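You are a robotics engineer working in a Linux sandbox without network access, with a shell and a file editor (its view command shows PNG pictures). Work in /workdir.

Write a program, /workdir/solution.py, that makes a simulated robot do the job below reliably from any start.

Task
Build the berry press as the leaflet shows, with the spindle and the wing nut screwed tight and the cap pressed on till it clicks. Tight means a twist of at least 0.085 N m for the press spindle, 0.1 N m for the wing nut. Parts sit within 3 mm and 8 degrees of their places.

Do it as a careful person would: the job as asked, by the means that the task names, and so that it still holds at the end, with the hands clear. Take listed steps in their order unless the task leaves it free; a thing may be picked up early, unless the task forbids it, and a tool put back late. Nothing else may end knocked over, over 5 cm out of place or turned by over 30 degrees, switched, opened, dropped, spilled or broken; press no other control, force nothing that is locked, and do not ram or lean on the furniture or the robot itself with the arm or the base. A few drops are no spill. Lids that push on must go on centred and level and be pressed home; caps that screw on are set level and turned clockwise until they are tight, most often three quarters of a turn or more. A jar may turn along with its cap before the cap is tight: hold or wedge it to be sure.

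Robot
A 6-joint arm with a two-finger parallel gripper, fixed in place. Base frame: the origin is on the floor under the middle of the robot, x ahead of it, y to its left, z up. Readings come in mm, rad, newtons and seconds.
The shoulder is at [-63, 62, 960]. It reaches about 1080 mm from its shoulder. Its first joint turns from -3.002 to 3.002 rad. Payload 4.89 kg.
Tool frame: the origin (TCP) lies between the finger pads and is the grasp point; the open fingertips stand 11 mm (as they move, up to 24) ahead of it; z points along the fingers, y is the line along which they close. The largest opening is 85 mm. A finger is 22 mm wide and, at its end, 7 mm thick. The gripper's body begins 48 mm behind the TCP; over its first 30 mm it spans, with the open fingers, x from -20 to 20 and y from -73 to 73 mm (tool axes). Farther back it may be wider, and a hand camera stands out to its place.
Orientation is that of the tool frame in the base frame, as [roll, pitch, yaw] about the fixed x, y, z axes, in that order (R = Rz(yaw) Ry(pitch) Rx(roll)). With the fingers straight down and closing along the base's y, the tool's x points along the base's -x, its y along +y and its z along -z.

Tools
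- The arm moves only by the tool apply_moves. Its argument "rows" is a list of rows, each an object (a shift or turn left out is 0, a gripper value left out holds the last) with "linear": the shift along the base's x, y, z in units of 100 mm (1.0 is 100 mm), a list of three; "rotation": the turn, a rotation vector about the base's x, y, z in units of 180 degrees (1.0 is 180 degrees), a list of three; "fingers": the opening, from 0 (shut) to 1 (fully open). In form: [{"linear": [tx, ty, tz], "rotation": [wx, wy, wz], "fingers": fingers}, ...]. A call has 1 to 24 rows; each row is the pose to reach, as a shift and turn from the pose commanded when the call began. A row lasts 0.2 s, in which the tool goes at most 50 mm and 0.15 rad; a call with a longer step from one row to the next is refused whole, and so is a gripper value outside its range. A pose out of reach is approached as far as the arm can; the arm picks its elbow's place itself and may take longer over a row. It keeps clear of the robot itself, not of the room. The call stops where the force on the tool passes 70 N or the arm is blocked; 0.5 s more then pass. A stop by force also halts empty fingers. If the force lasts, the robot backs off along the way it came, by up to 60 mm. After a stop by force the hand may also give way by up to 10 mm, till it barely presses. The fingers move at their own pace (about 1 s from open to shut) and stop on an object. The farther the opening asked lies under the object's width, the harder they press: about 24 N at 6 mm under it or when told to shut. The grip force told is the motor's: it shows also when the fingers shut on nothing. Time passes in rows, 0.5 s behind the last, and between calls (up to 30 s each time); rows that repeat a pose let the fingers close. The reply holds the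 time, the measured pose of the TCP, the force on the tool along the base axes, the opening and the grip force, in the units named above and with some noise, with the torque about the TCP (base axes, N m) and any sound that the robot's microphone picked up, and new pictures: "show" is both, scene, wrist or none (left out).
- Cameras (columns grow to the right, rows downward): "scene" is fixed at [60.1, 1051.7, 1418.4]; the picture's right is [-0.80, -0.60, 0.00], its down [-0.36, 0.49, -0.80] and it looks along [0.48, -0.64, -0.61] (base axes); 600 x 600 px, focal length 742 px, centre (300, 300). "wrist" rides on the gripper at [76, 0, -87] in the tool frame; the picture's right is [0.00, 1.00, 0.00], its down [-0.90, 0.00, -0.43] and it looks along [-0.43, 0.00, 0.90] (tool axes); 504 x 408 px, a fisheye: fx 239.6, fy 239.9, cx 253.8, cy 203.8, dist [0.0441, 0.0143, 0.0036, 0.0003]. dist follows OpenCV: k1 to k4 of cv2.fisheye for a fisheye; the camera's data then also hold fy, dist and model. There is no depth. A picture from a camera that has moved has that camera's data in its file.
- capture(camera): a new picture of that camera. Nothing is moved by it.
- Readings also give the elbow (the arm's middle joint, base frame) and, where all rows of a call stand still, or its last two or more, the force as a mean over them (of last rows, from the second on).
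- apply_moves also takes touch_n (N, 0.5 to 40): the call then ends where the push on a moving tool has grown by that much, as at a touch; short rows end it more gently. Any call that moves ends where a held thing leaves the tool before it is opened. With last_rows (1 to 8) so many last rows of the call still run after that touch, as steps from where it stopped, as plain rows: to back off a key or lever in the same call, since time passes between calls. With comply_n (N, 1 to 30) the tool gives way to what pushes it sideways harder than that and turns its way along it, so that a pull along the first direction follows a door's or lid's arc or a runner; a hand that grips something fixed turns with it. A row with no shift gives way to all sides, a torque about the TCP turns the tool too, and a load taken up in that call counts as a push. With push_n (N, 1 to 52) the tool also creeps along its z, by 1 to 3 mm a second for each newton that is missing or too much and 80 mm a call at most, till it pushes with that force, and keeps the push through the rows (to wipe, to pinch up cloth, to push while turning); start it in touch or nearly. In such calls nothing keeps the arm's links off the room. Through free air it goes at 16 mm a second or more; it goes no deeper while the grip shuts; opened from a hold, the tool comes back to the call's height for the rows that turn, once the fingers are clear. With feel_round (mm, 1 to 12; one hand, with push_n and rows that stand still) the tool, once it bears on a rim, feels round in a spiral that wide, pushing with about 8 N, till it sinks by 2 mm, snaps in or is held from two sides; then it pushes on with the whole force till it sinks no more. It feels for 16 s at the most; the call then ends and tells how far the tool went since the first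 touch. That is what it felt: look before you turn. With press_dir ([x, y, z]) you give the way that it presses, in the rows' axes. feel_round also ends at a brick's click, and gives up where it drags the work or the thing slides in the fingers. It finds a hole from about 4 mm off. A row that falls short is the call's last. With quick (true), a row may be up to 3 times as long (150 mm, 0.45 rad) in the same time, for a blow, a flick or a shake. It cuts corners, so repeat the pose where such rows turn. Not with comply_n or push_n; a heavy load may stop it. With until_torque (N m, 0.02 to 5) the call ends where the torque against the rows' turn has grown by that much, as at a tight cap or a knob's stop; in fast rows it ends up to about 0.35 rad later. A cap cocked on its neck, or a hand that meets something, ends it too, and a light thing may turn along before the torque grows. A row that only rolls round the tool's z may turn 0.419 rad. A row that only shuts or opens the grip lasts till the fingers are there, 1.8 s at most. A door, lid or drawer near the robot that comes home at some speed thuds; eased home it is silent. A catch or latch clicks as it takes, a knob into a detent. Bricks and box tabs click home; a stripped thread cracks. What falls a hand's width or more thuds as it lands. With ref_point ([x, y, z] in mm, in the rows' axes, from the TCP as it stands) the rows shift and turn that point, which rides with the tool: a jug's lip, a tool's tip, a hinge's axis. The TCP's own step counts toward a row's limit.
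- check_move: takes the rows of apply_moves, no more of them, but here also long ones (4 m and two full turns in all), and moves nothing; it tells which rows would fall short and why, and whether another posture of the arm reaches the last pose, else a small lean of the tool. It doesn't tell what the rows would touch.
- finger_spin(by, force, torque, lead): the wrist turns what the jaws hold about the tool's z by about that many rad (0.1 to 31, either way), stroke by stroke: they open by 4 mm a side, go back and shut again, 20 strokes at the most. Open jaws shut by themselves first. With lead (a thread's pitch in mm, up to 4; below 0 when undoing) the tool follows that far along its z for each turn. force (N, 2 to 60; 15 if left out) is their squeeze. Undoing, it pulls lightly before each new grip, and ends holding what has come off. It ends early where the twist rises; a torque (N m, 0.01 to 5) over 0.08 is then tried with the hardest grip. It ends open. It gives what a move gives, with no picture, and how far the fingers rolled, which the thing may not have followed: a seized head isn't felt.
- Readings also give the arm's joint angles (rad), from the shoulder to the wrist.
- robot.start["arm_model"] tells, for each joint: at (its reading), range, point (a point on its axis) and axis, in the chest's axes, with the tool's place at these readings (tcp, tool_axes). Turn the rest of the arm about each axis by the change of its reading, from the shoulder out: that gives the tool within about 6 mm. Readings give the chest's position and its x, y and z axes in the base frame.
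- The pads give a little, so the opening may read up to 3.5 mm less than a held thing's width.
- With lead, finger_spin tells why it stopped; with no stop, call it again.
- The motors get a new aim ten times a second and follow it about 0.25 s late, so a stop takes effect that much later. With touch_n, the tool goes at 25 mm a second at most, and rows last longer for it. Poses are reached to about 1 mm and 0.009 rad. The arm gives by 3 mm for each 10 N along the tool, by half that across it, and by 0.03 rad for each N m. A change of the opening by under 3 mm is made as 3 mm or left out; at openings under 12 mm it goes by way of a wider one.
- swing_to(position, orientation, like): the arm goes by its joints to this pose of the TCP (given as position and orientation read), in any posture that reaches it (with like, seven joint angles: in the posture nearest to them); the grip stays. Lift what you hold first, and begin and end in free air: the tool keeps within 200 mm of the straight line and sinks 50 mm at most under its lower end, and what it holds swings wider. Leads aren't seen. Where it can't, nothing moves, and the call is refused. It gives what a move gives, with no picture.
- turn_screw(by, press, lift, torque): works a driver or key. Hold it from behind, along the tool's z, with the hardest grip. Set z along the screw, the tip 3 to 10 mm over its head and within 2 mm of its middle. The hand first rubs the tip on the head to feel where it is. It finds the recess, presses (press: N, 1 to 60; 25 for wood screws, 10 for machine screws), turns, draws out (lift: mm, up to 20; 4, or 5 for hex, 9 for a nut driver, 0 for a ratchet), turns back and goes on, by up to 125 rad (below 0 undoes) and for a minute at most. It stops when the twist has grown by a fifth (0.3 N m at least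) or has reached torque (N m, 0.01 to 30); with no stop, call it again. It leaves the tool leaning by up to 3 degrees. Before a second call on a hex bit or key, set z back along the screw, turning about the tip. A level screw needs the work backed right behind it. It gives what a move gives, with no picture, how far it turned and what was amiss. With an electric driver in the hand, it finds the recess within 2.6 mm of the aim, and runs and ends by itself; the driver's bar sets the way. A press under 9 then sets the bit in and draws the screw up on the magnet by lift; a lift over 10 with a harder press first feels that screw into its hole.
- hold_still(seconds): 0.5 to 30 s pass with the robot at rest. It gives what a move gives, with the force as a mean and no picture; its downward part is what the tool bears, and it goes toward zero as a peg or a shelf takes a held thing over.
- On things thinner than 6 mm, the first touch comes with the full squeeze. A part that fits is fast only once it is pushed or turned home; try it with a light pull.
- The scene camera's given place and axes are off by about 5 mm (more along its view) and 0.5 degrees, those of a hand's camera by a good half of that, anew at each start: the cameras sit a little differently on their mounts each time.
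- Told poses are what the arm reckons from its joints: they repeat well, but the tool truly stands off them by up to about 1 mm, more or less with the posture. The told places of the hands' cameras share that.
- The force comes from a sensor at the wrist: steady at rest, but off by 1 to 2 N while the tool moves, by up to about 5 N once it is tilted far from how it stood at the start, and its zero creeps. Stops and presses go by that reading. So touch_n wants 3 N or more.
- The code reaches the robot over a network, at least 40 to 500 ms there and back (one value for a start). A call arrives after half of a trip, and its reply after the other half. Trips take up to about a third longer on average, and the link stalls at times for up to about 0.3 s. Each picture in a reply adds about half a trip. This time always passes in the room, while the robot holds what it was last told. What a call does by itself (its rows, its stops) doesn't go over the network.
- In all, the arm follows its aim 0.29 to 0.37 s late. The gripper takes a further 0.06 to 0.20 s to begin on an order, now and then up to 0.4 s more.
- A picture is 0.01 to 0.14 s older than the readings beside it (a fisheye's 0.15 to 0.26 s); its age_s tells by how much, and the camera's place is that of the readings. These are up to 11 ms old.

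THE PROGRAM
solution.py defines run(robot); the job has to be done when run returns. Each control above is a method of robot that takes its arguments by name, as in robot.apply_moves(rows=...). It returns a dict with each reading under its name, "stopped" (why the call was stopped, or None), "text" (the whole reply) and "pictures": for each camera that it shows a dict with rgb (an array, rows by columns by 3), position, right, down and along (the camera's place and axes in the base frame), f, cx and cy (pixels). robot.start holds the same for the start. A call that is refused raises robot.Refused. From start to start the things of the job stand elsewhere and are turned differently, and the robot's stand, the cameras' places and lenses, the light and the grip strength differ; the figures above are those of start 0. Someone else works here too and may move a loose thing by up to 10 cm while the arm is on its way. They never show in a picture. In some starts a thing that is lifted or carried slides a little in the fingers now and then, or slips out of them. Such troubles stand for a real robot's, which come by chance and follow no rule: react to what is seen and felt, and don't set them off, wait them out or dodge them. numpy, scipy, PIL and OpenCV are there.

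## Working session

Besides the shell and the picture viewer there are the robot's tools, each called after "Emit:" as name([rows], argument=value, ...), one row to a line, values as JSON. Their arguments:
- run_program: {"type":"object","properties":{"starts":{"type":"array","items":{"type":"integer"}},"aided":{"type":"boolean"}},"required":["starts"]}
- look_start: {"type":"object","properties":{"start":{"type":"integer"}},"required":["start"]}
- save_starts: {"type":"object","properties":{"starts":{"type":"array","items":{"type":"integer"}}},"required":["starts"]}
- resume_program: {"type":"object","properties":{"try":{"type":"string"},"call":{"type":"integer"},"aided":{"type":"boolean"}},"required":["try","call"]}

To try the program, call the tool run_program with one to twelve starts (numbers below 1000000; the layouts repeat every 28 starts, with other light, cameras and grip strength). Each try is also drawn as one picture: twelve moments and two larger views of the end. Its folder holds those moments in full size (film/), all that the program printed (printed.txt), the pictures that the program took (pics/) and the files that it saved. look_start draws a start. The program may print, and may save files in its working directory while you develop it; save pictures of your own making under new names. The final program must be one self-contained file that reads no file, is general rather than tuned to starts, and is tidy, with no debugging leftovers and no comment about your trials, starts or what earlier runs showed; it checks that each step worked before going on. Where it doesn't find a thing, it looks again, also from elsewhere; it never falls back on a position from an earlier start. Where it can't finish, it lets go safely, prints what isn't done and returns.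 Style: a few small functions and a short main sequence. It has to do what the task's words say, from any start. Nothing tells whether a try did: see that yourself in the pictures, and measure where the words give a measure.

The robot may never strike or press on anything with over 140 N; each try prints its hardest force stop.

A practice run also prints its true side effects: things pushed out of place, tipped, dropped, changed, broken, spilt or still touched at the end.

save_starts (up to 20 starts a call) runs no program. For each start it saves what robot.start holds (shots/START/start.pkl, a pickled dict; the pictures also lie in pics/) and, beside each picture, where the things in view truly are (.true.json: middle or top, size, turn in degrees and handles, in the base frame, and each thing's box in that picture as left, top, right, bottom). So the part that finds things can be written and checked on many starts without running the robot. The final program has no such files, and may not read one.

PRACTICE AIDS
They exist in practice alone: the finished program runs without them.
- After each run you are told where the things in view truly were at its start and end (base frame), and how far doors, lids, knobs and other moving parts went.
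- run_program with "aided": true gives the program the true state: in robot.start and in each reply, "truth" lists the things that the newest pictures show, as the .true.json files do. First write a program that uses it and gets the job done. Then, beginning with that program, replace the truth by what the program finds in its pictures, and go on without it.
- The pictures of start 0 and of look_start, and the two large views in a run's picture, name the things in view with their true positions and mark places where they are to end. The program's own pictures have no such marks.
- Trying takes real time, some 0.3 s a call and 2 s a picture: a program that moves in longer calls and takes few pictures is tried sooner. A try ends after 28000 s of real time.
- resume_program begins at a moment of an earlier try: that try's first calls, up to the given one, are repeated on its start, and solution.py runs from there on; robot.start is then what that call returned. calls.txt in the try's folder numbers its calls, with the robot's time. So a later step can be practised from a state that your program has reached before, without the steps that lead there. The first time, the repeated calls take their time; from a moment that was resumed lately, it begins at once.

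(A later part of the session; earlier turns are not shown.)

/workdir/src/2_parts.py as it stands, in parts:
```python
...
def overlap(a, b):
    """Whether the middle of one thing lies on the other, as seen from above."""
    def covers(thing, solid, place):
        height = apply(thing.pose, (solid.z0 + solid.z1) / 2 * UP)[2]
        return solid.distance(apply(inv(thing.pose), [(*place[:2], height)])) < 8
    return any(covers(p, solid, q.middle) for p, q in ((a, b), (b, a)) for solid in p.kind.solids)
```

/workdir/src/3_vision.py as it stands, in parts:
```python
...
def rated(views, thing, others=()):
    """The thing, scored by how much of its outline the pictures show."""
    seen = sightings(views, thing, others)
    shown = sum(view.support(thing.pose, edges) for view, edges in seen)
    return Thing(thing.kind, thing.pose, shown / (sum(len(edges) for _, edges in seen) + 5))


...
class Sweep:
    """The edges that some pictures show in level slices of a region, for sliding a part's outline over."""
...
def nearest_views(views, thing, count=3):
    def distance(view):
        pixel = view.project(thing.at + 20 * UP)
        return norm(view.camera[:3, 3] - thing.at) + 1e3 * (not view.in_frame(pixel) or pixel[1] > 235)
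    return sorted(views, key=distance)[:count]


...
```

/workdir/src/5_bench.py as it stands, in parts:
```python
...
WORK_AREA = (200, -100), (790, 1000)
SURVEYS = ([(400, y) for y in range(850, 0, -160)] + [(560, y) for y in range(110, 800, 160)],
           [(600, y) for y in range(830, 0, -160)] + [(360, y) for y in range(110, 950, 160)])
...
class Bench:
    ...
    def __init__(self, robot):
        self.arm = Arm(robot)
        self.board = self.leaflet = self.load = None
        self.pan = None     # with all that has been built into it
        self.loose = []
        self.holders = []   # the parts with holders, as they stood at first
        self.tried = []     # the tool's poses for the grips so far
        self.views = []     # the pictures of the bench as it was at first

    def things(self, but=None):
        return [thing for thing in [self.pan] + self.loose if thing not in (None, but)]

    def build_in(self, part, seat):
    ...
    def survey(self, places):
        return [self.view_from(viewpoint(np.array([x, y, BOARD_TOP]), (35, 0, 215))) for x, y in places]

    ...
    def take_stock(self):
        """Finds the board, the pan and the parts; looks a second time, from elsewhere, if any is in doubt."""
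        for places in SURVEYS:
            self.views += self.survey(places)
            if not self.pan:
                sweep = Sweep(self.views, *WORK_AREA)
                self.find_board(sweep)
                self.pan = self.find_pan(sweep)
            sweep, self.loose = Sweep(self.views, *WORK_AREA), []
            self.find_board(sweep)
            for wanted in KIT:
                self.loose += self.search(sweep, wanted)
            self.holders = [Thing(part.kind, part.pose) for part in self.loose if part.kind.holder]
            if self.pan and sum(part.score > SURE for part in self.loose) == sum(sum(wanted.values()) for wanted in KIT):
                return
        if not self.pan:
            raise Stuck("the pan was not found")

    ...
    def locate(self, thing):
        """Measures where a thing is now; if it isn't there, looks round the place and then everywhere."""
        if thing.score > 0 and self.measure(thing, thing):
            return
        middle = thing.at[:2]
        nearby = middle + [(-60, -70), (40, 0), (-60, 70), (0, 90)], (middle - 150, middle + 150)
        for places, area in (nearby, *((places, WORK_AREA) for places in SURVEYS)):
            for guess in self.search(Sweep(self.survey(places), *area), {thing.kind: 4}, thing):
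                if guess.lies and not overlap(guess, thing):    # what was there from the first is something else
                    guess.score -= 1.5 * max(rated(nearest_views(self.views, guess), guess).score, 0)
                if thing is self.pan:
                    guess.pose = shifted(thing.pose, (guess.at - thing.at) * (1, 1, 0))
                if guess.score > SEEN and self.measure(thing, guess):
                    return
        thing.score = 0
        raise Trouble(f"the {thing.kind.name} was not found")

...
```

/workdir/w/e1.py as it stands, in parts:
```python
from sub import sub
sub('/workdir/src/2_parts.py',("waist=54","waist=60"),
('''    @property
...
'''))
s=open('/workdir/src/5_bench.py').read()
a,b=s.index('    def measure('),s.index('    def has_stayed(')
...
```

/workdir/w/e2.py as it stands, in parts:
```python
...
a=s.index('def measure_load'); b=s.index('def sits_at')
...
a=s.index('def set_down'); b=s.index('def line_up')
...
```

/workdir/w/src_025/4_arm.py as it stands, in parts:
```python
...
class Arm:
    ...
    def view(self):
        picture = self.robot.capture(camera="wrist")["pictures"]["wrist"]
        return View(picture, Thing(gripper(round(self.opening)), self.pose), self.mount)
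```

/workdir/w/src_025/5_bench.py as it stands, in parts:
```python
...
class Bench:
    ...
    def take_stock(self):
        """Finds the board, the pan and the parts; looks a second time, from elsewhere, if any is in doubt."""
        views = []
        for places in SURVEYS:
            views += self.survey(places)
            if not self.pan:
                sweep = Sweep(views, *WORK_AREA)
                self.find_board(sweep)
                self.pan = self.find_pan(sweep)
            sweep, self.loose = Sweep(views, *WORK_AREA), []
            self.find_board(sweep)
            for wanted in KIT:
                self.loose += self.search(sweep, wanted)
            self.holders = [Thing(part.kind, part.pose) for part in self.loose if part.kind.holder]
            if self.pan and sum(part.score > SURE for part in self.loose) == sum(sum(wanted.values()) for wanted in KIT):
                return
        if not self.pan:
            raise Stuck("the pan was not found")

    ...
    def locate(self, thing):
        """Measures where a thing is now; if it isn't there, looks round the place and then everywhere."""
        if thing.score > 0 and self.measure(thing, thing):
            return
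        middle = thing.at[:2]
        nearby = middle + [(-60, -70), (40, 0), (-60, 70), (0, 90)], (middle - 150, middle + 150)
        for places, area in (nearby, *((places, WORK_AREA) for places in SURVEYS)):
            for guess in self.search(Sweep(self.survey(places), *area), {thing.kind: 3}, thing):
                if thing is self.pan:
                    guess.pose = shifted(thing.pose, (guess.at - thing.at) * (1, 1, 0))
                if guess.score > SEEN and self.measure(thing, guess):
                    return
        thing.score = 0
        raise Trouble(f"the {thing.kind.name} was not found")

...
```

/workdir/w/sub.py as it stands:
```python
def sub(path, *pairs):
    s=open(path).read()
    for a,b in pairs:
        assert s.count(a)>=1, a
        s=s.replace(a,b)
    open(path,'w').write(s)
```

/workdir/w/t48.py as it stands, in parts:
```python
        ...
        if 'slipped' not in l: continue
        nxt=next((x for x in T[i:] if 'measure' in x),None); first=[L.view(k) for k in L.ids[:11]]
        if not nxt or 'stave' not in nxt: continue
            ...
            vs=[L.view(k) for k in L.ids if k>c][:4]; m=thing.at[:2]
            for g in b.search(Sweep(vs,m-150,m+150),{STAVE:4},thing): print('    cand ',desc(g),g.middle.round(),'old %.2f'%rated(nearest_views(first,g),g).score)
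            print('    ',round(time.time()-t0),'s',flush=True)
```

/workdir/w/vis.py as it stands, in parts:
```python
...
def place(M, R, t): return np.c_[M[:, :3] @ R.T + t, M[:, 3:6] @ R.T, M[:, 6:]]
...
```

```bash
cd /workdir/w; python3 - <<'EOF'
from sub import sub
sub('/workdir/src/5_bench.py',
("        self.views = []     # the pictures of the bench as it was at first\n",""),
('''        for places in SURVEYS:
            self.views += self.survey(places)
            if not self.pan:
                sweep = Sweep(self.views, *WORK_AREA)''','''        views = []
        for places in SURVEYS:
            views += self.survey(places)
            if not self.pan:
                sweep = Sweep(views, *WORK_AREA)'''),
("sweep, self.loose = Sweep(self.views, *WORK_AREA), []","sweep, self.loose = Sweep(views, *WORK_AREA), []"),
('''{thing.kind: 4}, thing):
                if guess.lies and not overlap(guess, thing):    # what was there from the first is something else
                    guess.score -= 1.5 * max(rated(nearest_views(self.views, guess), guess).score, 0)
''','''{thing.kind: 3}, thing):
'''))
sub('t48.py',("; first=[L.view(k) for k in L.ids[:11]]",""),(",'old %.2f'%rated(nearest_views(first,g),g).score",""),("STAVE:4","STAVE:3"))
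EOF
free -m; ls -la ../runs/026_*/log.pkl; python3 t48.py 026_start9 2>&1 | cut -c1-190; echo rc $?;  python3 t48.py 026_start14 2>&1 | cut -c1-190
```

```text
               total        used        free      shared  buff/cache   available
Mem:            3984         346        3593          13         267        3638
Swap:              0           0           0
-rw-r--r-- 1 agent agent 210211466 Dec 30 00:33 ../runs/026_start12/log.pkl
-rw-r--r-- 1 agent agent 202921734 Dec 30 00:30 ../runs/026_start14/log.pkl
-rw-r--r-- 1 agent agent 117174055 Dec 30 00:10 ../runs/026_start24/log.pkl
-rw-r--r-- 1 agent agent  60931972 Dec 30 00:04 ../runs/026_start27/log.pkl
-rw-r--r-- 1 agent agent  41973144 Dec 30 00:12 ../runs/026_start66/log.pkl
-rw-r--r-- 1 agent agent  37170833 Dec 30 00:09 ../runs/026_start9/log.pkl
026_start9 51 truth ['([466.0, 897.0, 767.0], 180.0, 100)']
    close stave    [429.9 897.3 755.8] yaw   89.5 tilt  7.7 s 0.12 [430. 893. 790.]
    cand  stave    [431.6 902.3 772.3] yaw  -97.2 tilt 100.6 s 0.47 [466. 899. 766.]
    cand  stave    [326.5 778.6 760. ] yaw  179.1 tilt 83.4 s 0.27 [326. 813. 764.]
    cand  stave    [326.6 864.6 759.8] yaw  177.8 tilt 88.1 s 0.12 [326. 900. 761.]
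     10 s
026_start9 122 truth ['([359.0, 538.0, 895.0], -25.0, 15)', '([360.0, 541.0, 808.0], -24.0, 19)', '([374.0, 839.0, 785.0], 2.0, 0)']
    close stave    [373.7 840.  750. ] yaw   91.9 tilt  0.0 s 0.43 [374. 840. 785.]
026_start9 258 truth ['([337.0, 721.0, 763.0], -180.0, 105)', '([360.0, 541.0, 808.0], -24.0, 20)', '([361.0, 541.0, 808.0], -24.0, 20)']
    close stave    [436.  764.  750.1] yaw   89.6 tilt 16.1 s 0.43 [435. 754. 784.]
rc 0
026_start14 75 truth ['([456.0, 816.0, 764.0], -97.0, 107)']
    close stave    [384.5 896.6 751.5] yaw   89.2 tilt 14.0 s 0.09 [384. 888. 785.]
    cand  stave    [278.  831.6 759.9] yaw  176.6 tilt 92.7 s 0.30 [278. 797. 758.]
    cand  stave    [242.6 844.4 767.7] yaw  167.6 tilt 97.7 s 0.27 [241. 810. 763.]
    cand  stave    [241.5 823.7 763.7] yaw -174.8 tilt 83.3 s 0.15 [244. 858. 768.]
     18 s
026_start14 306 truth ['([382.0, 738.0, 759.0], 91.0, 90)', '([388.0, 710.0, 785.0], 1.0, 20)', '([456.0, 816.0, 764.0], -97.0, 107)']
    close stave    [328.  827.7 750. ] yaw   89.5 tilt  0.0 s 0.11 [328. 828. 785.]
    cand  stave    [270.1 778.4 744.6] yaw  -89.6 tilt 85.4 s 0.37 [270. 744. 747.]
    cand  stave    [237.4 712.6 768.5] yaw -176.5 tilt 101.2 s 0.26 [237. 747. 762.]
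    cand  stave    [325. 854. 750.] yaw   89.2 tilt  0.0 s 0.15 [325. 854. 785.]
     15 s
026_start14 556 truth ['([305.0, 665.0, 761.0], 11.0, 90)', '([382.0, 738.0, 759.0], 91.0, 90)', '([386.0, 710.0, 784.0], 0.0, 20)']
    close stave    [325.2 772.6 736.9] yaw   89.8 tilt 19.8 s 0.16 [327. 761. 770.]
    cand  stave    [272.5 653.2 759. ] yaw   99.2 tilt 87.3 s 0.49 [306. 663. 761.]
    cand  stave    [254.5 612.9 769.2] yaw  177.2 tilt 101.1 s 0.21 [255. 647. 762.]
    cand  stave    [270.6 779.2 744.6] yaw   90.2 tilt 85.4 s 0.19 [270. 814. 747.]
     13 s
026_start14 725 truth ['([331.0, 716.0, 769.0], -7.0, 90)', '([457.0, 815.0, 764.0], -98.0, 107)']
    close stave    [341.2 748.2 738. ] yaw   23.9 tilt 86.9 s 0.23 [376. 748. 740.]
    cand  stave    [331.3 680.7 768.1] yaw -179.4 tilt 89.7 s 0.56 [331. 716. 768.]
    cand  stave    [277.8 777.3 759.5] yaw -179.1 tilt 84.5 s 0.26 [279. 812. 763.]
    cand  stave    [281.  678.  773.2] yaw  165.8 tilt 107.8 s 0.26 [279. 645. 763.]
     15 s
```

```bash
cd /workdir/w; python3 - <<'EOF'
from sub import sub
sub('/workdir/src/2_parts.py',
("[(*place[:2], height)])) < 8","[(*place[:2], height)])) < (2 if a.lies or b.lies else 8)"))
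EOF
cat inv.py; python3 t48.py 026_start14 2>&1 | cut -c1-190 | head -12
```

```text
exec(open('/workdir/w/lab.py').read())
def survey_of(s):
    if '_' in s:
        L=Log(s); V=[L.view(c) for c in L.ids[:11]]; b=L.bench(L.ids[17]); return V,b.pan.pose
    V,L,mount=load(f'runs/016_start{s}'); mount[:],pan=pickle.load(open(f'w/cal{s}.pkl','rb')); return [V[f's{k}'] for k in range(11)],pan
for s in sys.argv[1:]:
    V,pan=survey_of(s); sw=Sweep(V,*WORK_AREA); b=Bench.__new__(Bench); b.find_board(sw)
    b.pan=Thing(PAN,pan); b.loose=[]; t0=time.time()
    for g in KIT: b.loose+=b.search(sw,g)
    st=[t.score for t in b.loose if t.kind is STAVE]
    print(s,round(time.time()-t0),f'st {len(st)} {min(st):.2f} oth {min(t.score for t in b.loose if t.kind is not STAVE):.2f} |',' '.join(f'{x.kind.name[:3]} {x.at[0]:.0f},{x.at[1]:.0f},{x.at[2]:.0f}/{np.degrees(np.arccos(x.pose[2,2].clip(-1,1))):.0f}:{x.score:.2f}' for x in b.loose[-3:]),flush=True)
026_start14 75 truth ['([456.0, 816.0, 764.0], -97.0, 107)']
    close stave    [384.5 896.6 751.5] yaw   89.2 tilt 14.0 s 0.09 [384. 888. 785.]
    cand  stave    [421.5 819.7 775. ] yaw   -4.7 tilt 109.2 s 0.43 [454. 816. 763.]
    cand  stave    [278.  831.6 759.9] yaw  176.6 tilt 92.7 s 0.30 [278. 797. 758.]
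    cand  stave    [433.4 832.4 757.2] yaw  129.8 tilt 79.9 s 0.15 [456. 858. 763.]
     19 s
026_start14 306 truth ['([382.0, 738.0, 759.0], 91.0, 90)', '([388.0, 710.0, 785.0], 1.0, 20)', '([456.0, 816.0, 764.0], -97.0, 107)']
    close stave    [328.  827.7 750. ] yaw   89.5 tilt  0.0 s 0.11 [328. 828. 785.]
    cand  stave    [348.3 736.4 756.8] yaw  -23.6 tilt 89.3 s 0.47 [383. 737. 757.]
    cand  stave    [270.1 778.4 744.6] yaw  -89.6 tilt 85.4 s 0.37 [270. 744. 747.]
    cand  stave    [237.4 712.6 768.5] yaw -176.5 tilt 101.2 s 0.26 [237. 747. 762.]
     16 s
```

```bash
cd /workdir && ls && wc -l src/*.py
```

```text
mk.sh
pics
runs
shots
solution.py
src
start0
w
  127 src/1_geometry.py
  157 src/2_parts.py
  318 src/3_vision.py
  112 src/4_arm.py
  200 src/5_bench.py
  333 src/6_build.py
 1247 total
```

```bash
cd /workdir && cat src/1_geometry.py src/2_parts.py
```

```text
"""Builds the berry press: parts are found by fitting their edges to the wrist camera's pictures."""
from dataclasses import dataclass
from functools import cached_property, lru_cache
from itertools import islice, product

import cv2
import numpy as np
from numpy.linalg import inv, norm
from scipy.spatial.transform import Rotation

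PI = np.pi
UP = np.array([0.0, 0.0, 1.0])


# ---------------------------------------------------------------- geometry (mm, rad, 4 x 4 poses)

def frame(at=(0, 0, 0), turn=(0, 0, 0)):
    pose = np.eye(4)
    pose[:3, :3], pose[:3, 3] = Rotation.from_rotvec(turn).as_matrix(), at
    return pose


def spin(angle):
    return frame(turn=angle * UP)


def shifted(pose, by):
    return frame(by) @ pose


def raised(pose, height):
    return shifted(pose, height * UP)


def apply(pose, points):
    return np.asarray(points) @ pose[:3, :3].T + pose[:3, 3]


def turn_of(pose):
    return Rotation.from_matrix(pose[:3, :3]).as_rotvec()


def wrap(angle, period=2 * PI):
    return (angle + period / 2) % period - period / 2


def lean_of(axis):
    """The rotation vector that takes the vertical to this axis."""
    about = np.cross(UP, axis)
    return about / max(norm(about), 1e-9) * np.arctan2(norm(about), axis[2])


def yaw_of(pose):
    return turn_of(frame(turn=-lean_of(pose[:3, 2])) @ pose)[2]


def ring(radius):
    angles = np.linspace(0, 2 * PI, int(16 + radius), endpoint=False)
    return radius / np.cos(angles[1] / 2) * np.c_[np.cos(angles), np.sin(angles)]


def oblong(x0, x1, y0, y1, yaw=0.0):
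    return np.array([(x0, y0), (x1, y0), (x1, y1), (x0, y1)]) @ spin(yaw)[:2, :2].T


class Prism:
    """A convex outline, perhaps with a hole, drawn out from z0 to z1."""

    def __init__(self, outline, z0, z1, hole=None, top_only=False):
        self.outline, self.z0, self.z1, self.inner, self.top_only = outline, z0, z1, hole, top_only
        self.normals, self.offsets = self.sides(outline)
        self.hole = None if hole is None else self.sides(hole)
        self.spacing = np.clip(np.ptp(outline, axis=0).max() / 12, 2.5, 15)
        rims = [(np.c_[o, np.full(len(o), z)]) for o in (outline, hole) if o is not None
                for z in ([z1] if top_only else [z0, z1])]
        self.rims = np.vstack([self.along(a, b) for rim in rims for a, b in zip(rim, np.roll(rim, -1, 0))])

    def placed(self, pose):
        """The same solid at an upright pose."""
        outline, hole = (o if o is None else o @ pose[:2, :2].T + pose[:2, 3] for o in (self.outline, self.inner))
        return Prism(outline, self.z0 + pose[2, 3], self.z1 + pose[2, 3], hole, self.top_only)

    @staticmethod
    def sides(outline):
        step = np.roll(outline, -1, 0) - outline
        normals = np.c_[step[:, 1], -step[:, 0]] / norm(step, axis=1)[:, None]
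        return normals, (normals * outline).sum(1)

    def along(self, a, b):
        count = max(1, round(norm(b - a) / self.spacing))
        points = a + (b - a) * (np.arange(count)[:, None] + 0.5) / count
        return np.c_[points, np.tile((b - a) / norm(b - a), (count, 1))]

    def edges(self, eye):
        """Points and directions of the edges and the silhouette."""
        facing = self.normals @ eye[:2] > self.offsets
        upright = (facing != np.roll(facing, 1)) | (len(facing) == 4)
        corners = [] if self.top_only else self.outline[upright]
        return np.vstack([self.rims] + [self.along(np.r_[c, self.z0], np.r_[c, self.z1]) for c in corners])

    def hides(self, points, eye, slack=0.2):
        ray = eye - points
        rate = np.c_[ray[:, :2] @ self.normals.T, ray[:, 2], -ray[:, 2]] + 1e-9
        reach = -(self.excess(points) + slack) / rate
        enter = np.where(rate < 0, reach, 0).max(1).clip(0)
        leave = np.where(rate > 0, reach, 1).min(1).clip(None, 1)
        if self.hole is None:
            return enter < leave
        walls = [((points + ray * t[:, None])[:, :2] @ self.hole[0].T - self.hole[1]).max(1) for t in (enter, leave)]
        return (enter < leave) & (np.maximum(*walls) > slack)

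    def excess(self, points):
        return np.c_[points[:, :2] @ self.normals.T - self.offsets, points[:, 2] - self.z1, self.z0 - points[:, 2]]

    def distance(self, points):
        outside = self.excess(points).max(1)
        if self.hole is None:
            return outside
        return np.maximum(outside, (self.hole[1] - points[:, :2] @ self.hole[0].T).min(1))


def tube(radius, bore, z0, z1, **options):
    return Prism(ring(radius), z0, z1, ring(bore) if bore else None, **options)


def box(x0, x1, half_width, z0, z1, **options):
    return Prism(oblong(x0, x1, -half_width, half_width), z0, z1, **options)


# ---------------------------------------------------------------- the kit (origins: middle of the underside)

TABLE_TOP, BOARD_TOP = 740.0, 750.0
AWKWARD = 200       # the cost from which a grip only serves to move a part to a better place


@dataclass(frozen=True)
class Hold:
    """Where the fingertips go on a part, the width between them, and the yaws of the tool that fit there."""
    tips: tuple
    width: float
    yaws: tuple = (0, PI)
    cost: float = 0.0
    leans: tuple = (0, -0.2, 0.2, -0.4, 0.4)


@dataclass(eq=False)
class Kind:
    name: str
    solids: list
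    period: float = 0.0             # the turn about z after which it looks the same; 0 if it is round
    holds: tuple = ()
    leans: tuple = ()               # tilts at which it may rest against the board's edge
    holder: Prism = None            # what it stands in on the board
    rests: tuple = (0,)             # tilts about its y at which it can rest: upright, on its side, upside down
    waist: float = 0.0              # the height at which it is taken to be turned up

    @cached_property
    def points(self):
        corners = [np.pad(solid.outline, ((0, 0), (0, 1)), constant_values=z)
                   for solid in self.solids if len(solid.outline) == 4 for z in (solid.z0, solid.z1)]
        return np.vstack(corners + [solid.rims[:, :3] for solid in self.solids])

    @cached_property
    def radius(self):
        return norm(self.points, axis=1).max()

    @cached_property
    def height(self):
        return self.points[:, 2].max()


@dataclass(eq=False)
class Thing:
    kind: Kind
    pose: np.ndarray
    score: float = 1.0              # how much of its outline the pictures showed; 0 once its place is in doubt

    @property
    def at(self):
        return self.pose[:3, 3]

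    @property
    def points(self):
        return apply(self.pose, self.kind.points)

    @property
    def middle(self):
        return apply(self.pose, self.kind.height / 2 * UP)

    @property
    def bottom(self):
        return min(self.points[:, 2].min(), self.at[2])

    @property
    def slant(self):
        return np.arccos(self.pose[2, 2].clip(-1, 1))

    @property
    def tilt(self):
        return min(self.kind.rests, key=lambda rest: abs(rest - self.slant))

    @property
    def lies(self):
        return 0 < self.tilt < PI

    @property
    def heading(self):
        x, y = self.pose[:2, 2] if self.lies else (self.pose[1, 1], -self.pose[0, 1])
        return np.arctan2(y, x)

    @property
    def has_heading(self):
        return self.kind.period > 0 or self.lies


ANY_YAW = tuple(np.arange(12) * PI / 6)
SOCKETS = [Prism(oblong(41, 55.7, -13.8, 13.8, k * PI / 5), 24, 39, oblong(43.2, 53.5, -11.6, 11.6, k * PI / 5),
                 top_only=True) for k in range(10)]
SPOUT = [Prism(oblong(x - 1.3, x + 1.3, -93.5, -74), 20, 33.7, top_only=True) for x in (-12.7, 12.7)]
PAN = Kind("pan", [tube(74.3, 70.7, 0, 34, top_only=True), tube(11.4, 5, 20, 34, top_only=True)] + SPOUT + SOCKETS, 2 * PI)
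STAVE = Kind("stave", [box(-4.5, 4.5, 11, 0, 68), box(-2.5, 2.5, 9, 68, 70, top_only=True),
                       box(-8.5, 8.5, 2.5, 48, 53, top_only=True)], PI,
             (Hold((0, 0, 56), 22, cost=5), Hold((0, 0, 56), 9, (PI / 2, -PI / 2))),
             holder=box(-9, 9, 16, 0, 8, top_only=True), rests=(0, 1.49), waist=60)
HOOP = Kind("hoop", [tube(58, 55, 0, 14), box(57, 80, 6, 0, 14), box(-80, -57, 6, 0, 14)], PI,
            (Hold((71, 0, 2), 12, (0,)), Hold((-71, 0, 2), 12, (PI,)),       # with the camera over the ring, if it can be
             Hold((71, 0, 2), 12, (PI,), 80), Hold((-71, 0, 2), 12, (0,), 80)))
SPINDLE = Kind("spindle", [tube(4, 0, 0, 12), tube(7, 0, 12, 130), tube(4, 0, 130, 139)], 0,
               (Hold((0, 0, 88), 14, ANY_YAW, leans=(0,)),), holder=tube(14, 0, 0, 12))
PLATE = Kind("plate", [tube(38.5, 0, 0, 12), tube(15, 7.5, 12, 66)], 0, (Hold((0, 0, 52), 29.5, ANY_YAW, leans=(0,)),), (0.16,))
BLOCK = Kind("block", [Prism(oblong(-30, 30, -14, 14), 0, 14, ring(7.6))], PI,
             (Hold((0, 0, 2), 28), Hold((0, 0, 2), 60, (PI / 2, -PI / 2), 100)))
WASHER = Kind("washer", [tube(14, 7.6, 0, 8)], 0, (Hold((0, 0, 1.5), 27.5, ANY_YAW),), (0.45, 0.75))
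NUT = Kind("wing nut", [tube(13, 7.6, 0, 16), box(12, 41, 3.5, 4, 15), box(-41, -12, 3.5, 4, 15)], PI,
           tuple(Hold((0, 0, z), 26, cost=cost, leans=(0,)) for z, cost in ((2, 0), (5, 30), (11.5, AWKWARD))),
           rests=(0, PI), waist=6)
CAP = Kind("cap", [tube(10.5, 0, 0, 18.5)], 0, (Hold((0, 0, 6), 21.6, ANY_YAW),), rests=(0, PI / 2, PI), waist=9.25)
KIT = {HOOP: 1}, {SPINDLE: 1}, {PLATE: 1}, {STAVE: 10}, {BLOCK: 2}, {NUT: 1, CAP: 1, WASHER: 1}     # lookalikes together

TABLE = Thing(Kind("table", [box(0, 1400, 1400, -40, 0, top_only=True)]), frame(TABLE_TOP * UP))
BOARD = Kind("board", [box(-143.5, 143.5, 368, -40, 10, top_only=True)], PI)
LEAFLET = Kind("leaflet", [box(0.47 * z - 125, 125, 250, z, z + 25) for z in range(0, 250, 25)])


def fingertips(opening):
    """How far the fingertips stand ahead of the TCP."""
    return np.interp(opening, [0, 20, 40, 60, 85], [24, 23.7, 22, 19, 11])


@lru_cache
def gripper(opening):
    tip, inner = fingertips(opening), opening / 2
    halves = [(11, inner, inner + 8, tip - 22, tip), (11, inner, inner + 15, tip - 40, tip - 22),
              (14, inner + 2, inner + 34, tip - 60, tip - 38), (19, inner + 2, max(inner + 30, 64), -70, tip - 58)]
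    fingers = [Prism(oblong(-x, x, y0, y1, yaw), z0, z1) for x, y0, y1, z0, z1 in halves for yaw in (0, PI)]
    return Kind("gripper", fingers + [box(-20, 20, 45, -80, -48), box(-58, 50, 45, -290, -80)])


CAMERA = Kind("camera", [box(45, 98, 16, -115, -83)])
WRIST = Kind("wrist", [Prism(oblong(-150, 0, -190, 55), -50, 50)])


def gap(a, b, enough):
    """About the least distance between two things, if it is under enough."""
    least = enough
    for p, q in ((a, b), (b, a)):
        points, (low, high) = apply(inv(q.pose), p.points), (q.kind.points.min(0), q.kind.points.max(0))
        points = points[((points > (*low[:2] - enough, -np.inf)) & (points < high + enough)).all(1)]
        if len(points):
            least = min(least, *(solid.distance(points).min() for solid in q.kind.solids))
    return least


def apart(kind, pose, other):
    """How far any point of a part moves from one pose to the other."""
    return norm(apply(pose - other, kind.points), axis=1).max()


def overlap(a, b):
    """Whether the middle of one thing lies on the other, as seen from above."""
    def covers(thing, solid, place):
        height = apply(thing.pose, (solid.z0 + solid.z1) / 2 * UP)[2]
        return solid.distance(apply(inv(thing.pose), [(*place[:2], height)])) < (2 if a.lies or b.lies else 8)
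    return any(covers(p, solid, q.middle) for p, q in ((a, b), (b, a)) for solid in p.kind.solids)
```

```bash
cd /workdir && cat src/3_vision.py
```

```text
# ---------------------------------------------------------------- seeing

SURE = 0.2      # the score from which a thing counts as found
SEEN = 0.12     # the score from which it counts as seen where it was expected


class View:
    """A wrist picture, with the camera's pose and a map of its edges."""

    def __init__(self, picture, hand, mount):
        self.lens, self.hand, self.mount = picture, hand, mount
        self.told = np.eye(4)
        axes = np.column_stack([picture["right"], picture["down"], picture["along"]])
        self.told[:3, :3], self.told[:3, 3] = Rotation.from_matrix(axes).as_matrix(), picture["position"]
        self.image = cv2.GaussianBlur(picture["rgb"].astype(np.float32), (0, 0), 0.7)
        gx, gy = (cv2.Sobel(self.image, -1, *order, scale=1 / 8) for order in ((1, 0), (0, 1)))
        doubled = (gx * gx - gy * gy).sum(2) + 2j * (gx * gy).sum(2)
        crest = abs(doubled) / (cv2.dilate(abs(doubled), np.ones((3, 3))) + 1)
        doubled *= crest / (abs(doubled) + 80)
        self.edge_map = np.dstack([doubled.real, doubled.imag])

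    @property
    def camera(self):
        return self.told @ self.mount

    def project(self, points, nudge=np.eye(4)):
        q, lens = apply(inv(self.camera @ nudge), points), self.lens
        off_axis = np.hypot(q[..., 0], q[..., 1]) + 1e-9
        angle = np.arctan2(off_axis, q[..., 2])
        scale = angle * np.polyval([*lens["dist"][::-1], 1], angle ** 2) / off_axis
        return q[..., :2] * scale[..., None] * (lens["f"], lens["fy"]) + (lens["cx"], lens["cy"])

    def in_frame(self, pixels):
        size = np.array(self.image.shape[1::-1])
        offset = pixels - size / 2
        return (abs(offset) < size / 2 - 4).all(-1) & (norm(offset, axis=-1) < 0.51 * size[0])

    def visible(self, thing, others=()):
        """The thing's edge samples, in its own frame, that nothing hides; foreshortened edges get fewer."""
        eye = self.camera[:3, 3]
        edges = own_edges(thing.kind, apply(inv(thing.pose), eye))
        points = apply(thing.pose, edges[:, :3])
        rays = points - eye
        lengths = norm(np.cross(edges[:, 3:] @ thing.pose[:3, :3].T, rays), axis=1) / norm(rays, axis=1)
        seen = self.in_frame(self.project(points)) & (np.diff(np.cumsum(lengths).round(), prepend=0) > 0)
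        ray = thing.at - eye
        for other in (self.hand, *others):
            nearest = eye + ray * np.clip((other.at - eye) @ ray / (ray @ ray), 0, 1)
            if norm(other.at - nearest) > other.kind.radius + thing.kind.radius:
                continue
            back = inv(other.pose)
            for solid in other.kind.solids:
                seen[seen] = ~solid.hides(apply(back, points[seen]), apply(back, eye))
        return edges[seen]

    def trace(self, pose, edges):
        """Where the edge samples fall in the picture, and their normals there."""
        pixels = self.project(apply(pose, edges[:, :3]))
        along = self.project(apply(pose, edges[:, :3] + 0.2 * edges[:, 3:])) - pixels
        return pixels, along[:, ::-1] * (-1, 1) / (norm(along, axis=1)[:, None] + 1e-9)

    def best_shift(self, pixels, normals, slide):
        """The shift, of up to slide pixels, that lays an outline best on the picture's edges."""
        pixels, normals = (a[::1 + len(a) // 300] for a in (pixels, normals))
        shifts = np.mgrid[-slide:slide + 1, -slide:slide + 1].reshape(2, -1).T
        support = (sample(self.edge_map, pixels + shifts[:, None]) * doubled_angle(normals)).sum((1, 2))
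        support = cv2.GaussianBlur(support.reshape(2 * slide + 1, -1), (0, 0), 1.0).ravel()
        return shifts[np.argmax(support * (1 - 0.1 * norm(shifts, axis=1) / max(slide, 1)))]

    def snap(self, pose, edges, reach, slide):
        """The picture's edges nearest to the model's: their pixels, normals and weights."""
        pixels, normals = self.trace(pose, edges)
        pixels += self.best_shift(pixels, normals, slide)
        steps = np.arange(-reach - 1, reach + 1.01, 0.25)
        line = pixels[:, None] + normals[:, None] * steps[:, None]
        profile = sum(sample(self.image, line + k * normals[:, None, ::-1] * (1, -1)) for k in (-1, 0, 1)) / 3
        slope = norm(profile[:, 4:] - profile[:, :-4], axis=2)
        before, here, after, steps = slope[:, :-2], slope[:, 1:-1], slope[:, 2:], steps[3:-3]
        peaks = np.sqrt(here) * (here >= before) * (here > after)
        pick = np.arange(len(edges)), np.argmax(peaks * np.exp(-(steps / reach) ** 2), 1)
        fine = (before - after)[pick] / np.minimum((before + after - 2 * here)[pick], -1e-6) / 8
        weights = (peaks[pick] / 4.5).clip(0, 1) ** 2 * 100 / (len(edges) + 30)
        return pixels + normals * (steps[pick[1]] + fine.clip(-0.25, 0.25))[:, None], normals, weights

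    def shown(self, pose, edges):
        """For each edge sample, how well the picture shows an edge that runs the same way (-1 to 1), and that way."""
        pixels, normals = self.trace(pose, edges)
        ways = doubled_angle(normals)
        return (sample(self.edge_map, pixels[None])[0] * ways).sum(1), ways

    def support(self, pose, edges):
        """How many of the samples the picture shows; what lines of one direction alone give doesn't count."""
        shown, ways = self.shown(pose, edges)
        return shown.sum() - norm((shown - shown.mean()) @ ways)


def sample(image, pixels):
    return cv2.remap(image, pixels.astype(np.float32), None, cv2.INTER_CUBIC)


def doubled_angle(v):
    return np.stack([v[..., 0] ** 2 - v[..., 1] ** 2, 2 * v[..., 0] * v[..., 1]], -1) / ((v ** 2).sum(-1) + 1e-9)[..., None]


def own_edges(kind, eye):
    edges = np.vstack([solid.edges(eye) for solid in kind.solids])
    for solid in kind.solids:
        edges = edges[~solid.hides(edges[:, :3], eye)]
    return edges


def sightings(views, thing, others):
    return [(view, edges) for view in views if len(edges := view.visible(thing, others))]


def rated(views, thing, others=()):
    """The thing, scored by how much of its outline the pictures show."""
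    seen = sightings(views, thing, others)
    shown = sum(view.support(thing.pose, edges) for view, edges in seen)
    return Thing(thing.kind, thing.pose, shown / (sum(len(edges) for _, edges in seen) + 5))


def best(things):
    return max(things, key=lambda thing: thing.score)


def nudged(pose, step):
    """The pose shifted by step[:3] and turned by step[3:6] hundredths of a radian, in the base's axes."""
    return frame(pose[:3, 3] + step[:3], step[3:6] / 100) @ shifted(pose, -pose[:3, 3])


def fit(views, thing, freedom, others=(), slide=6, mount_freedom=0.0):
    """The thing at the pose that fits the pictures best. freedom: how far each of nudged's steps may go."""
    spread = np.r_[freedom, np.zeros(6) + mount_freedom].astype(float)
    x, free, mount = np.zeros(12), np.flatnonzero(spread), views[0].mount
    for reach, slide in ((1, slide), (3, slide // 2), (2.5, 0), (2, 0), (1.5, 0)):
        pose = nudged(thing.pose, x)
        seen = sightings(views, Thing(thing.kind, pose), others)
        if not seen:
            return Thing(thing.kind, thing.pose, 0.0)
        found = [view.snap(pose, edges, reach, slide) for view, edges in seen]
        weights = np.concatenate([weight for _, _, weight in found])

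        def misses(step):
            at, nudge = nudged(thing.pose, x + step), frame(step[6:9], step[9:] / 100)
            return np.concatenate([((view.project(apply(at, edges[:, :3]), nudge) - pixels) * normals).sum(1)
                                   for (view, edges), (pixels, normals, _) in zip(seen, found)])

        miss = misses(np.zeros(12))
        slopes = np.column_stack([misses(0.1 * np.eye(12)[k]) - miss for k in free]) / 0.1
        prior, step = 1 / spread[free] ** 2, np.zeros(12)
        for tolerance in np.geomspace(reach + slide, reach / 3, 10):
            trust = slopes.T * weights / (1 + ((miss + slopes @ step[free]) / tolerance) ** 2)
            step[free] = -np.linalg.solve(trust @ slopes + np.diag(prior), trust @ miss + prior * x[free])
        x += step
        if np.any(mount_freedom):
            mount[:] = mount @ frame(step[6:9], step[9:] / 100)
    return rated(views, Thing(thing.kind, nudged(thing.pose, x)), others)


class Sweep:
    """The edges that some pictures show in level slices of a region, for sliding a part's outline over."""
    CELL = 2.0

    def __init__(self, views, low, high):
        self.views, self.slices = views, {}
        lines = [a + self.CELL * np.arange((b - a) // (4 * self.CELL) * 4) for a, b in zip(low, high)]
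        self.grid = np.dstack(np.meshgrid(*lines, indexing="ij"))

    def slice(self, z):
        z = self.CELL * round(z / self.CELL)
        if z not in self.slices:
            size = self.grid.shape[1::-1]
            points = np.pad(cv2.resize(self.grid, None, fx=0.25, fy=0.25), ((0, 0), (0, 0), (0, 1)), constant_values=z)
            total, weights = 0, 0.15
            for view in self.views:
                pixels, ray = view.project(points), view.camera[:3, 3] - points
                weight = view.in_frame(pixels) * (pixels[..., 1] < 232) * (ray[..., 2] / norm(ray, axis=2)).clip(0) ** 4
                flat = sample(view.image, cv2.resize(pixels, size))
                gx, gy = (cv2.Sobel(flat, -1, *order, scale=1 / 8) for order in ((0, 1), (1, 0)))
                doubled = np.dstack([(gx * gx - gy * gy).sum(2), 2 * (gx * gy).sum(2)])
                weight = cv2.resize(weight.astype(np.float32), size)[..., None]
                total, weights = total + weight * doubled / (norm(doubled, axis=2)[..., None] + 100), weights + weight
            self.slices[z] = total / weights
        return self.slices[z]

    def scores(self, kind, pose):
        """How well the outline from above fits, with the pose shifted to each cell."""
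        edges = own_edges(kind, 1e4 * pose[2, :3])
        edges = edges[abs(edges[:, 3:] @ pose[2, :3]) < 0.8]
        points = apply(pose, edges[:, :3])
        edges, points = (a[::1 + len(a) // 100] for a in (edges, points))
        votes = -doubled_angle((edges[:, 3:] @ pose[:3, :3].T)[:, :2]).astype(np.float32)
        total = np.zeros(self.grid.shape[:2], np.float32)
        for point, vote in zip(points, votes):
            i, j = np.round(point[:2] / self.CELL).astype(int)
            cut = self.slice(point[2])[max(i, 0):len(total) + min(i, 0), max(j, 0):total.shape[1] + min(j, 0)]
            total[max(-i, 0):, max(-j, 0):][:len(cut), :cut.shape[1]] += cut[..., 0] * vote[0] + cut[..., 1] * vote[1]
        return total / len(points)

    def candidates(self, kind, poses, count, others=()):
        scores = np.array([self.scores(kind, pose) for pose in poses])
        top = scores.max(0)
        peaks = sorted(map(tuple, np.argwhere(top == cv2.dilate(top, np.ones((9, 9))))), key=lambda cell: -top[cell])
        things = (Thing(kind, shifted(poses[scores[:, i, j].argmax()], (*self.grid[i, j], 0)), top[i, j]) for i, j in peaks)
        return list(islice((thing for thing in things if not any(overlap(thing, other) for other in others)), count))


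def fit_pan(views, guess, others=(), mount_freedom=0.0):
    """The pan near the guess: first its place, then the least turn that suits its sockets."""
    outline = Kind("rings", PAN.solids[:2]) if guess.kind is PAN else guess.kind
    pose = fit(views, Thing(outline, guess.pose), (9, 9, 0.3, 0, 0, 0), others, 14, mount_freedom).pose
    turns = np.radians(np.arange(-18, 18, 1.5))
    turned = best(rated(views[:3], Thing(guess.kind, pose @ spin(turn)), others) for turn in turns)
    return fit(views, turned, (2, 2, 0.3, 0, 0, 3), others, 0, mount_freedom)


def calibrate(views, guess):
    """The empty pan's pose, its spout included; the camera's mount, which the views share, is corrected with it."""
    mount, trials = views[0].mount, []
    for ahead in range(-15, 16, 5):
        mount[:] = frame((0, 0, ahead))
        trials.append((fit_pan(views, guess, (), (3, 3, 3, 0.6, 0.6, 0.6)), mount.copy()))
    pan, mount[:] = max(trials, key=lambda trial: trial[0].score)
    spout = best(rated(views, Thing(Kind("spout", SPOUT), pan.pose @ spin(k * PI / 5))) for k in range(10))
    return Thing(PAN, spout.pose, pan.score)


def nearest_views(views, thing, count=3):
    def distance(view):
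        pixel = view.project(thing.at + 20 * UP)
        return norm(view.camera[:3, 3] - thing.at) + 1e3 * (not view.in_frame(pixel) or pixel[1] > 235)
    return sorted(views, key=distance)[:count]


@lru_cache
def in_holder(kind):
    return Kind(kind.name, kind.solids + [kind.holder], kind.period) if kind.holder else kind


def resting(kind, heading, tilt, top, roll=0):
    """The pose in which a part rests on a level top."""
    pose = spin(heading) @ frame(turn=(0, tilt, 0)) @ spin(roll)
    return raised(pose, top - Thing(kind, pose).bottom)


def resting_poses(kind, tilt=0):
    """Poses that stand for all the ways in which a part may rest at this tilt, whichever end is which."""
    headings = np.arange(0, PI if tilt else kind.period or 0.1, PI / 24 if kind.period else PI / 12)
    tops = [BOARD_TOP] if kind.holder or kind.name == PAN.name else [TABLE_TOP + 5] if tilt else [TABLE_TOP, BOARD_TOP]
    rolls = (0, PI / 2) if tilt and kind.period else (0,)
    leaning = [spin(turn) @ frame((0, 0, TABLE_TOP + 6), (lean, 0, 0)) for lean in kind.leans for turn in np.arange(8) * PI / 4]
    return [resting(kind, heading, tilt, top, roll) for top, heading, roll in product(tops, headings, rolls)] + leaning


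def moved_to(thing, pose):
    """The thing at this pose, but with its middle where it was."""
    return Thing(thing.kind, shifted(pose, thing.middle - Thing(thing.kind, pose).middle))


def settled(thing):
    """The thing resting flat on the table or the board."""
    level = moved_to(thing, resting(thing.kind, thing.heading, thing.tilt, 0))
    return Thing(thing.kind, raised(level.pose, min(TABLE_TOP - level.bottom, BOARD_TOP - level.bottom, key=abs)))


def end_for_end(thing):
    return Thing(thing.kind, thing.pose @ frame(thing.kind.height * UP, (PI, 0, 0)), thing.score)


def tell_ends(views, cap):
    """The cap with its ends the right way round: the open one has a dark middle."""
    def facing(view, way):
        ray = way.at - view.camera[:3, 3]
        return ray @ way.pose[:3, 2] / norm(ray)

    view, way = max(product(views, (cap, end_for_end(cap))), key=lambda pair: facing(*pair))
    middle, face = (np.median(sample(view.image, view.project(apply(way.pose, np.insert(ring(radius), 2, 0, 1)))[None]))
                    for radius in (2, 7.5))
    return way if middle < 0.75 * face else end_for_end(way)


def fit_resting(views, guess, others, close=False):
    """The part near the guess: flat on the table or the board, unless it fits clearly better tilted."""
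    kind, level, slide = guess.kind, frame(guess.at, guess.heading * UP), 8 if close else 3

    def fit_flat(start, slide=slide):
        return fit(views, start, (5, 5, 0.3, 0, 0, 8 * start.has_heading), others, slide)

    def fit_free(start):
        return fit(views, start, (5, 5, 4, 12, 12, 8 * start.has_heading), others, slide)

    if guess.bottom > BOARD_TOP + 15:
        return fit_free(guess)
    if kind.holder and not guess.lies:
        level[2, 3] = BOARD_TOP
        found = fit_flat(Thing(in_holder(kind), level))
        leans = (-0.28, -0.14, 0.14, 0.28) if close and found.score < SURE else ()
        leaning = [fit_free(Thing(kind, level @ frame(turn=(0, lean, 0)))) for lean in leans]
        beside = [fit_flat(Thing(kind, level @ frame((lean * kind.height, 0, 0)))) for lean in leans]
        found = best([found] + leaning + beside)
        return Thing(kind, found.pose, found.score)
    if kind.holder:     # fallen, it may lie across something, or be rolled over by its stud
        for axis, turns in (level[:3, 1], (-0.25, 0, 0.25)), (guess.pose[:3, 2], (-0.6, 0, 0.6, 1.5)):
            guess = best(fit_free(moved_to(guess, frame(turn=turn * axis) @ guess.pose)) for turn in turns)
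    if kind is CAP:
        ways = resting_poses(kind)[:1] + resting_poses(kind, PI / 2)[::2]
        guess = best(fit_flat(settled(moved_to(guess, way))) for way in ways)
    leaning = [Thing(kind, level @ spin(k * PI / 2) @ frame((0, 0, TABLE_TOP + 6 - level[2, 3]), (lean, 0, 0)))
               for lean in kind.leans for k in range(4)]
    free = best(map(fit_free, [guess] + leaning))
    if len(kind.rests) > 1:
        free = best([free, fit_free(end_for_end(free))])
    flat = fit_flat(settled(free), 2)
    found = flat if flat.score > 0.85 * free.score else free
    return tell_ends(views, found) if kind is CAP else found
```

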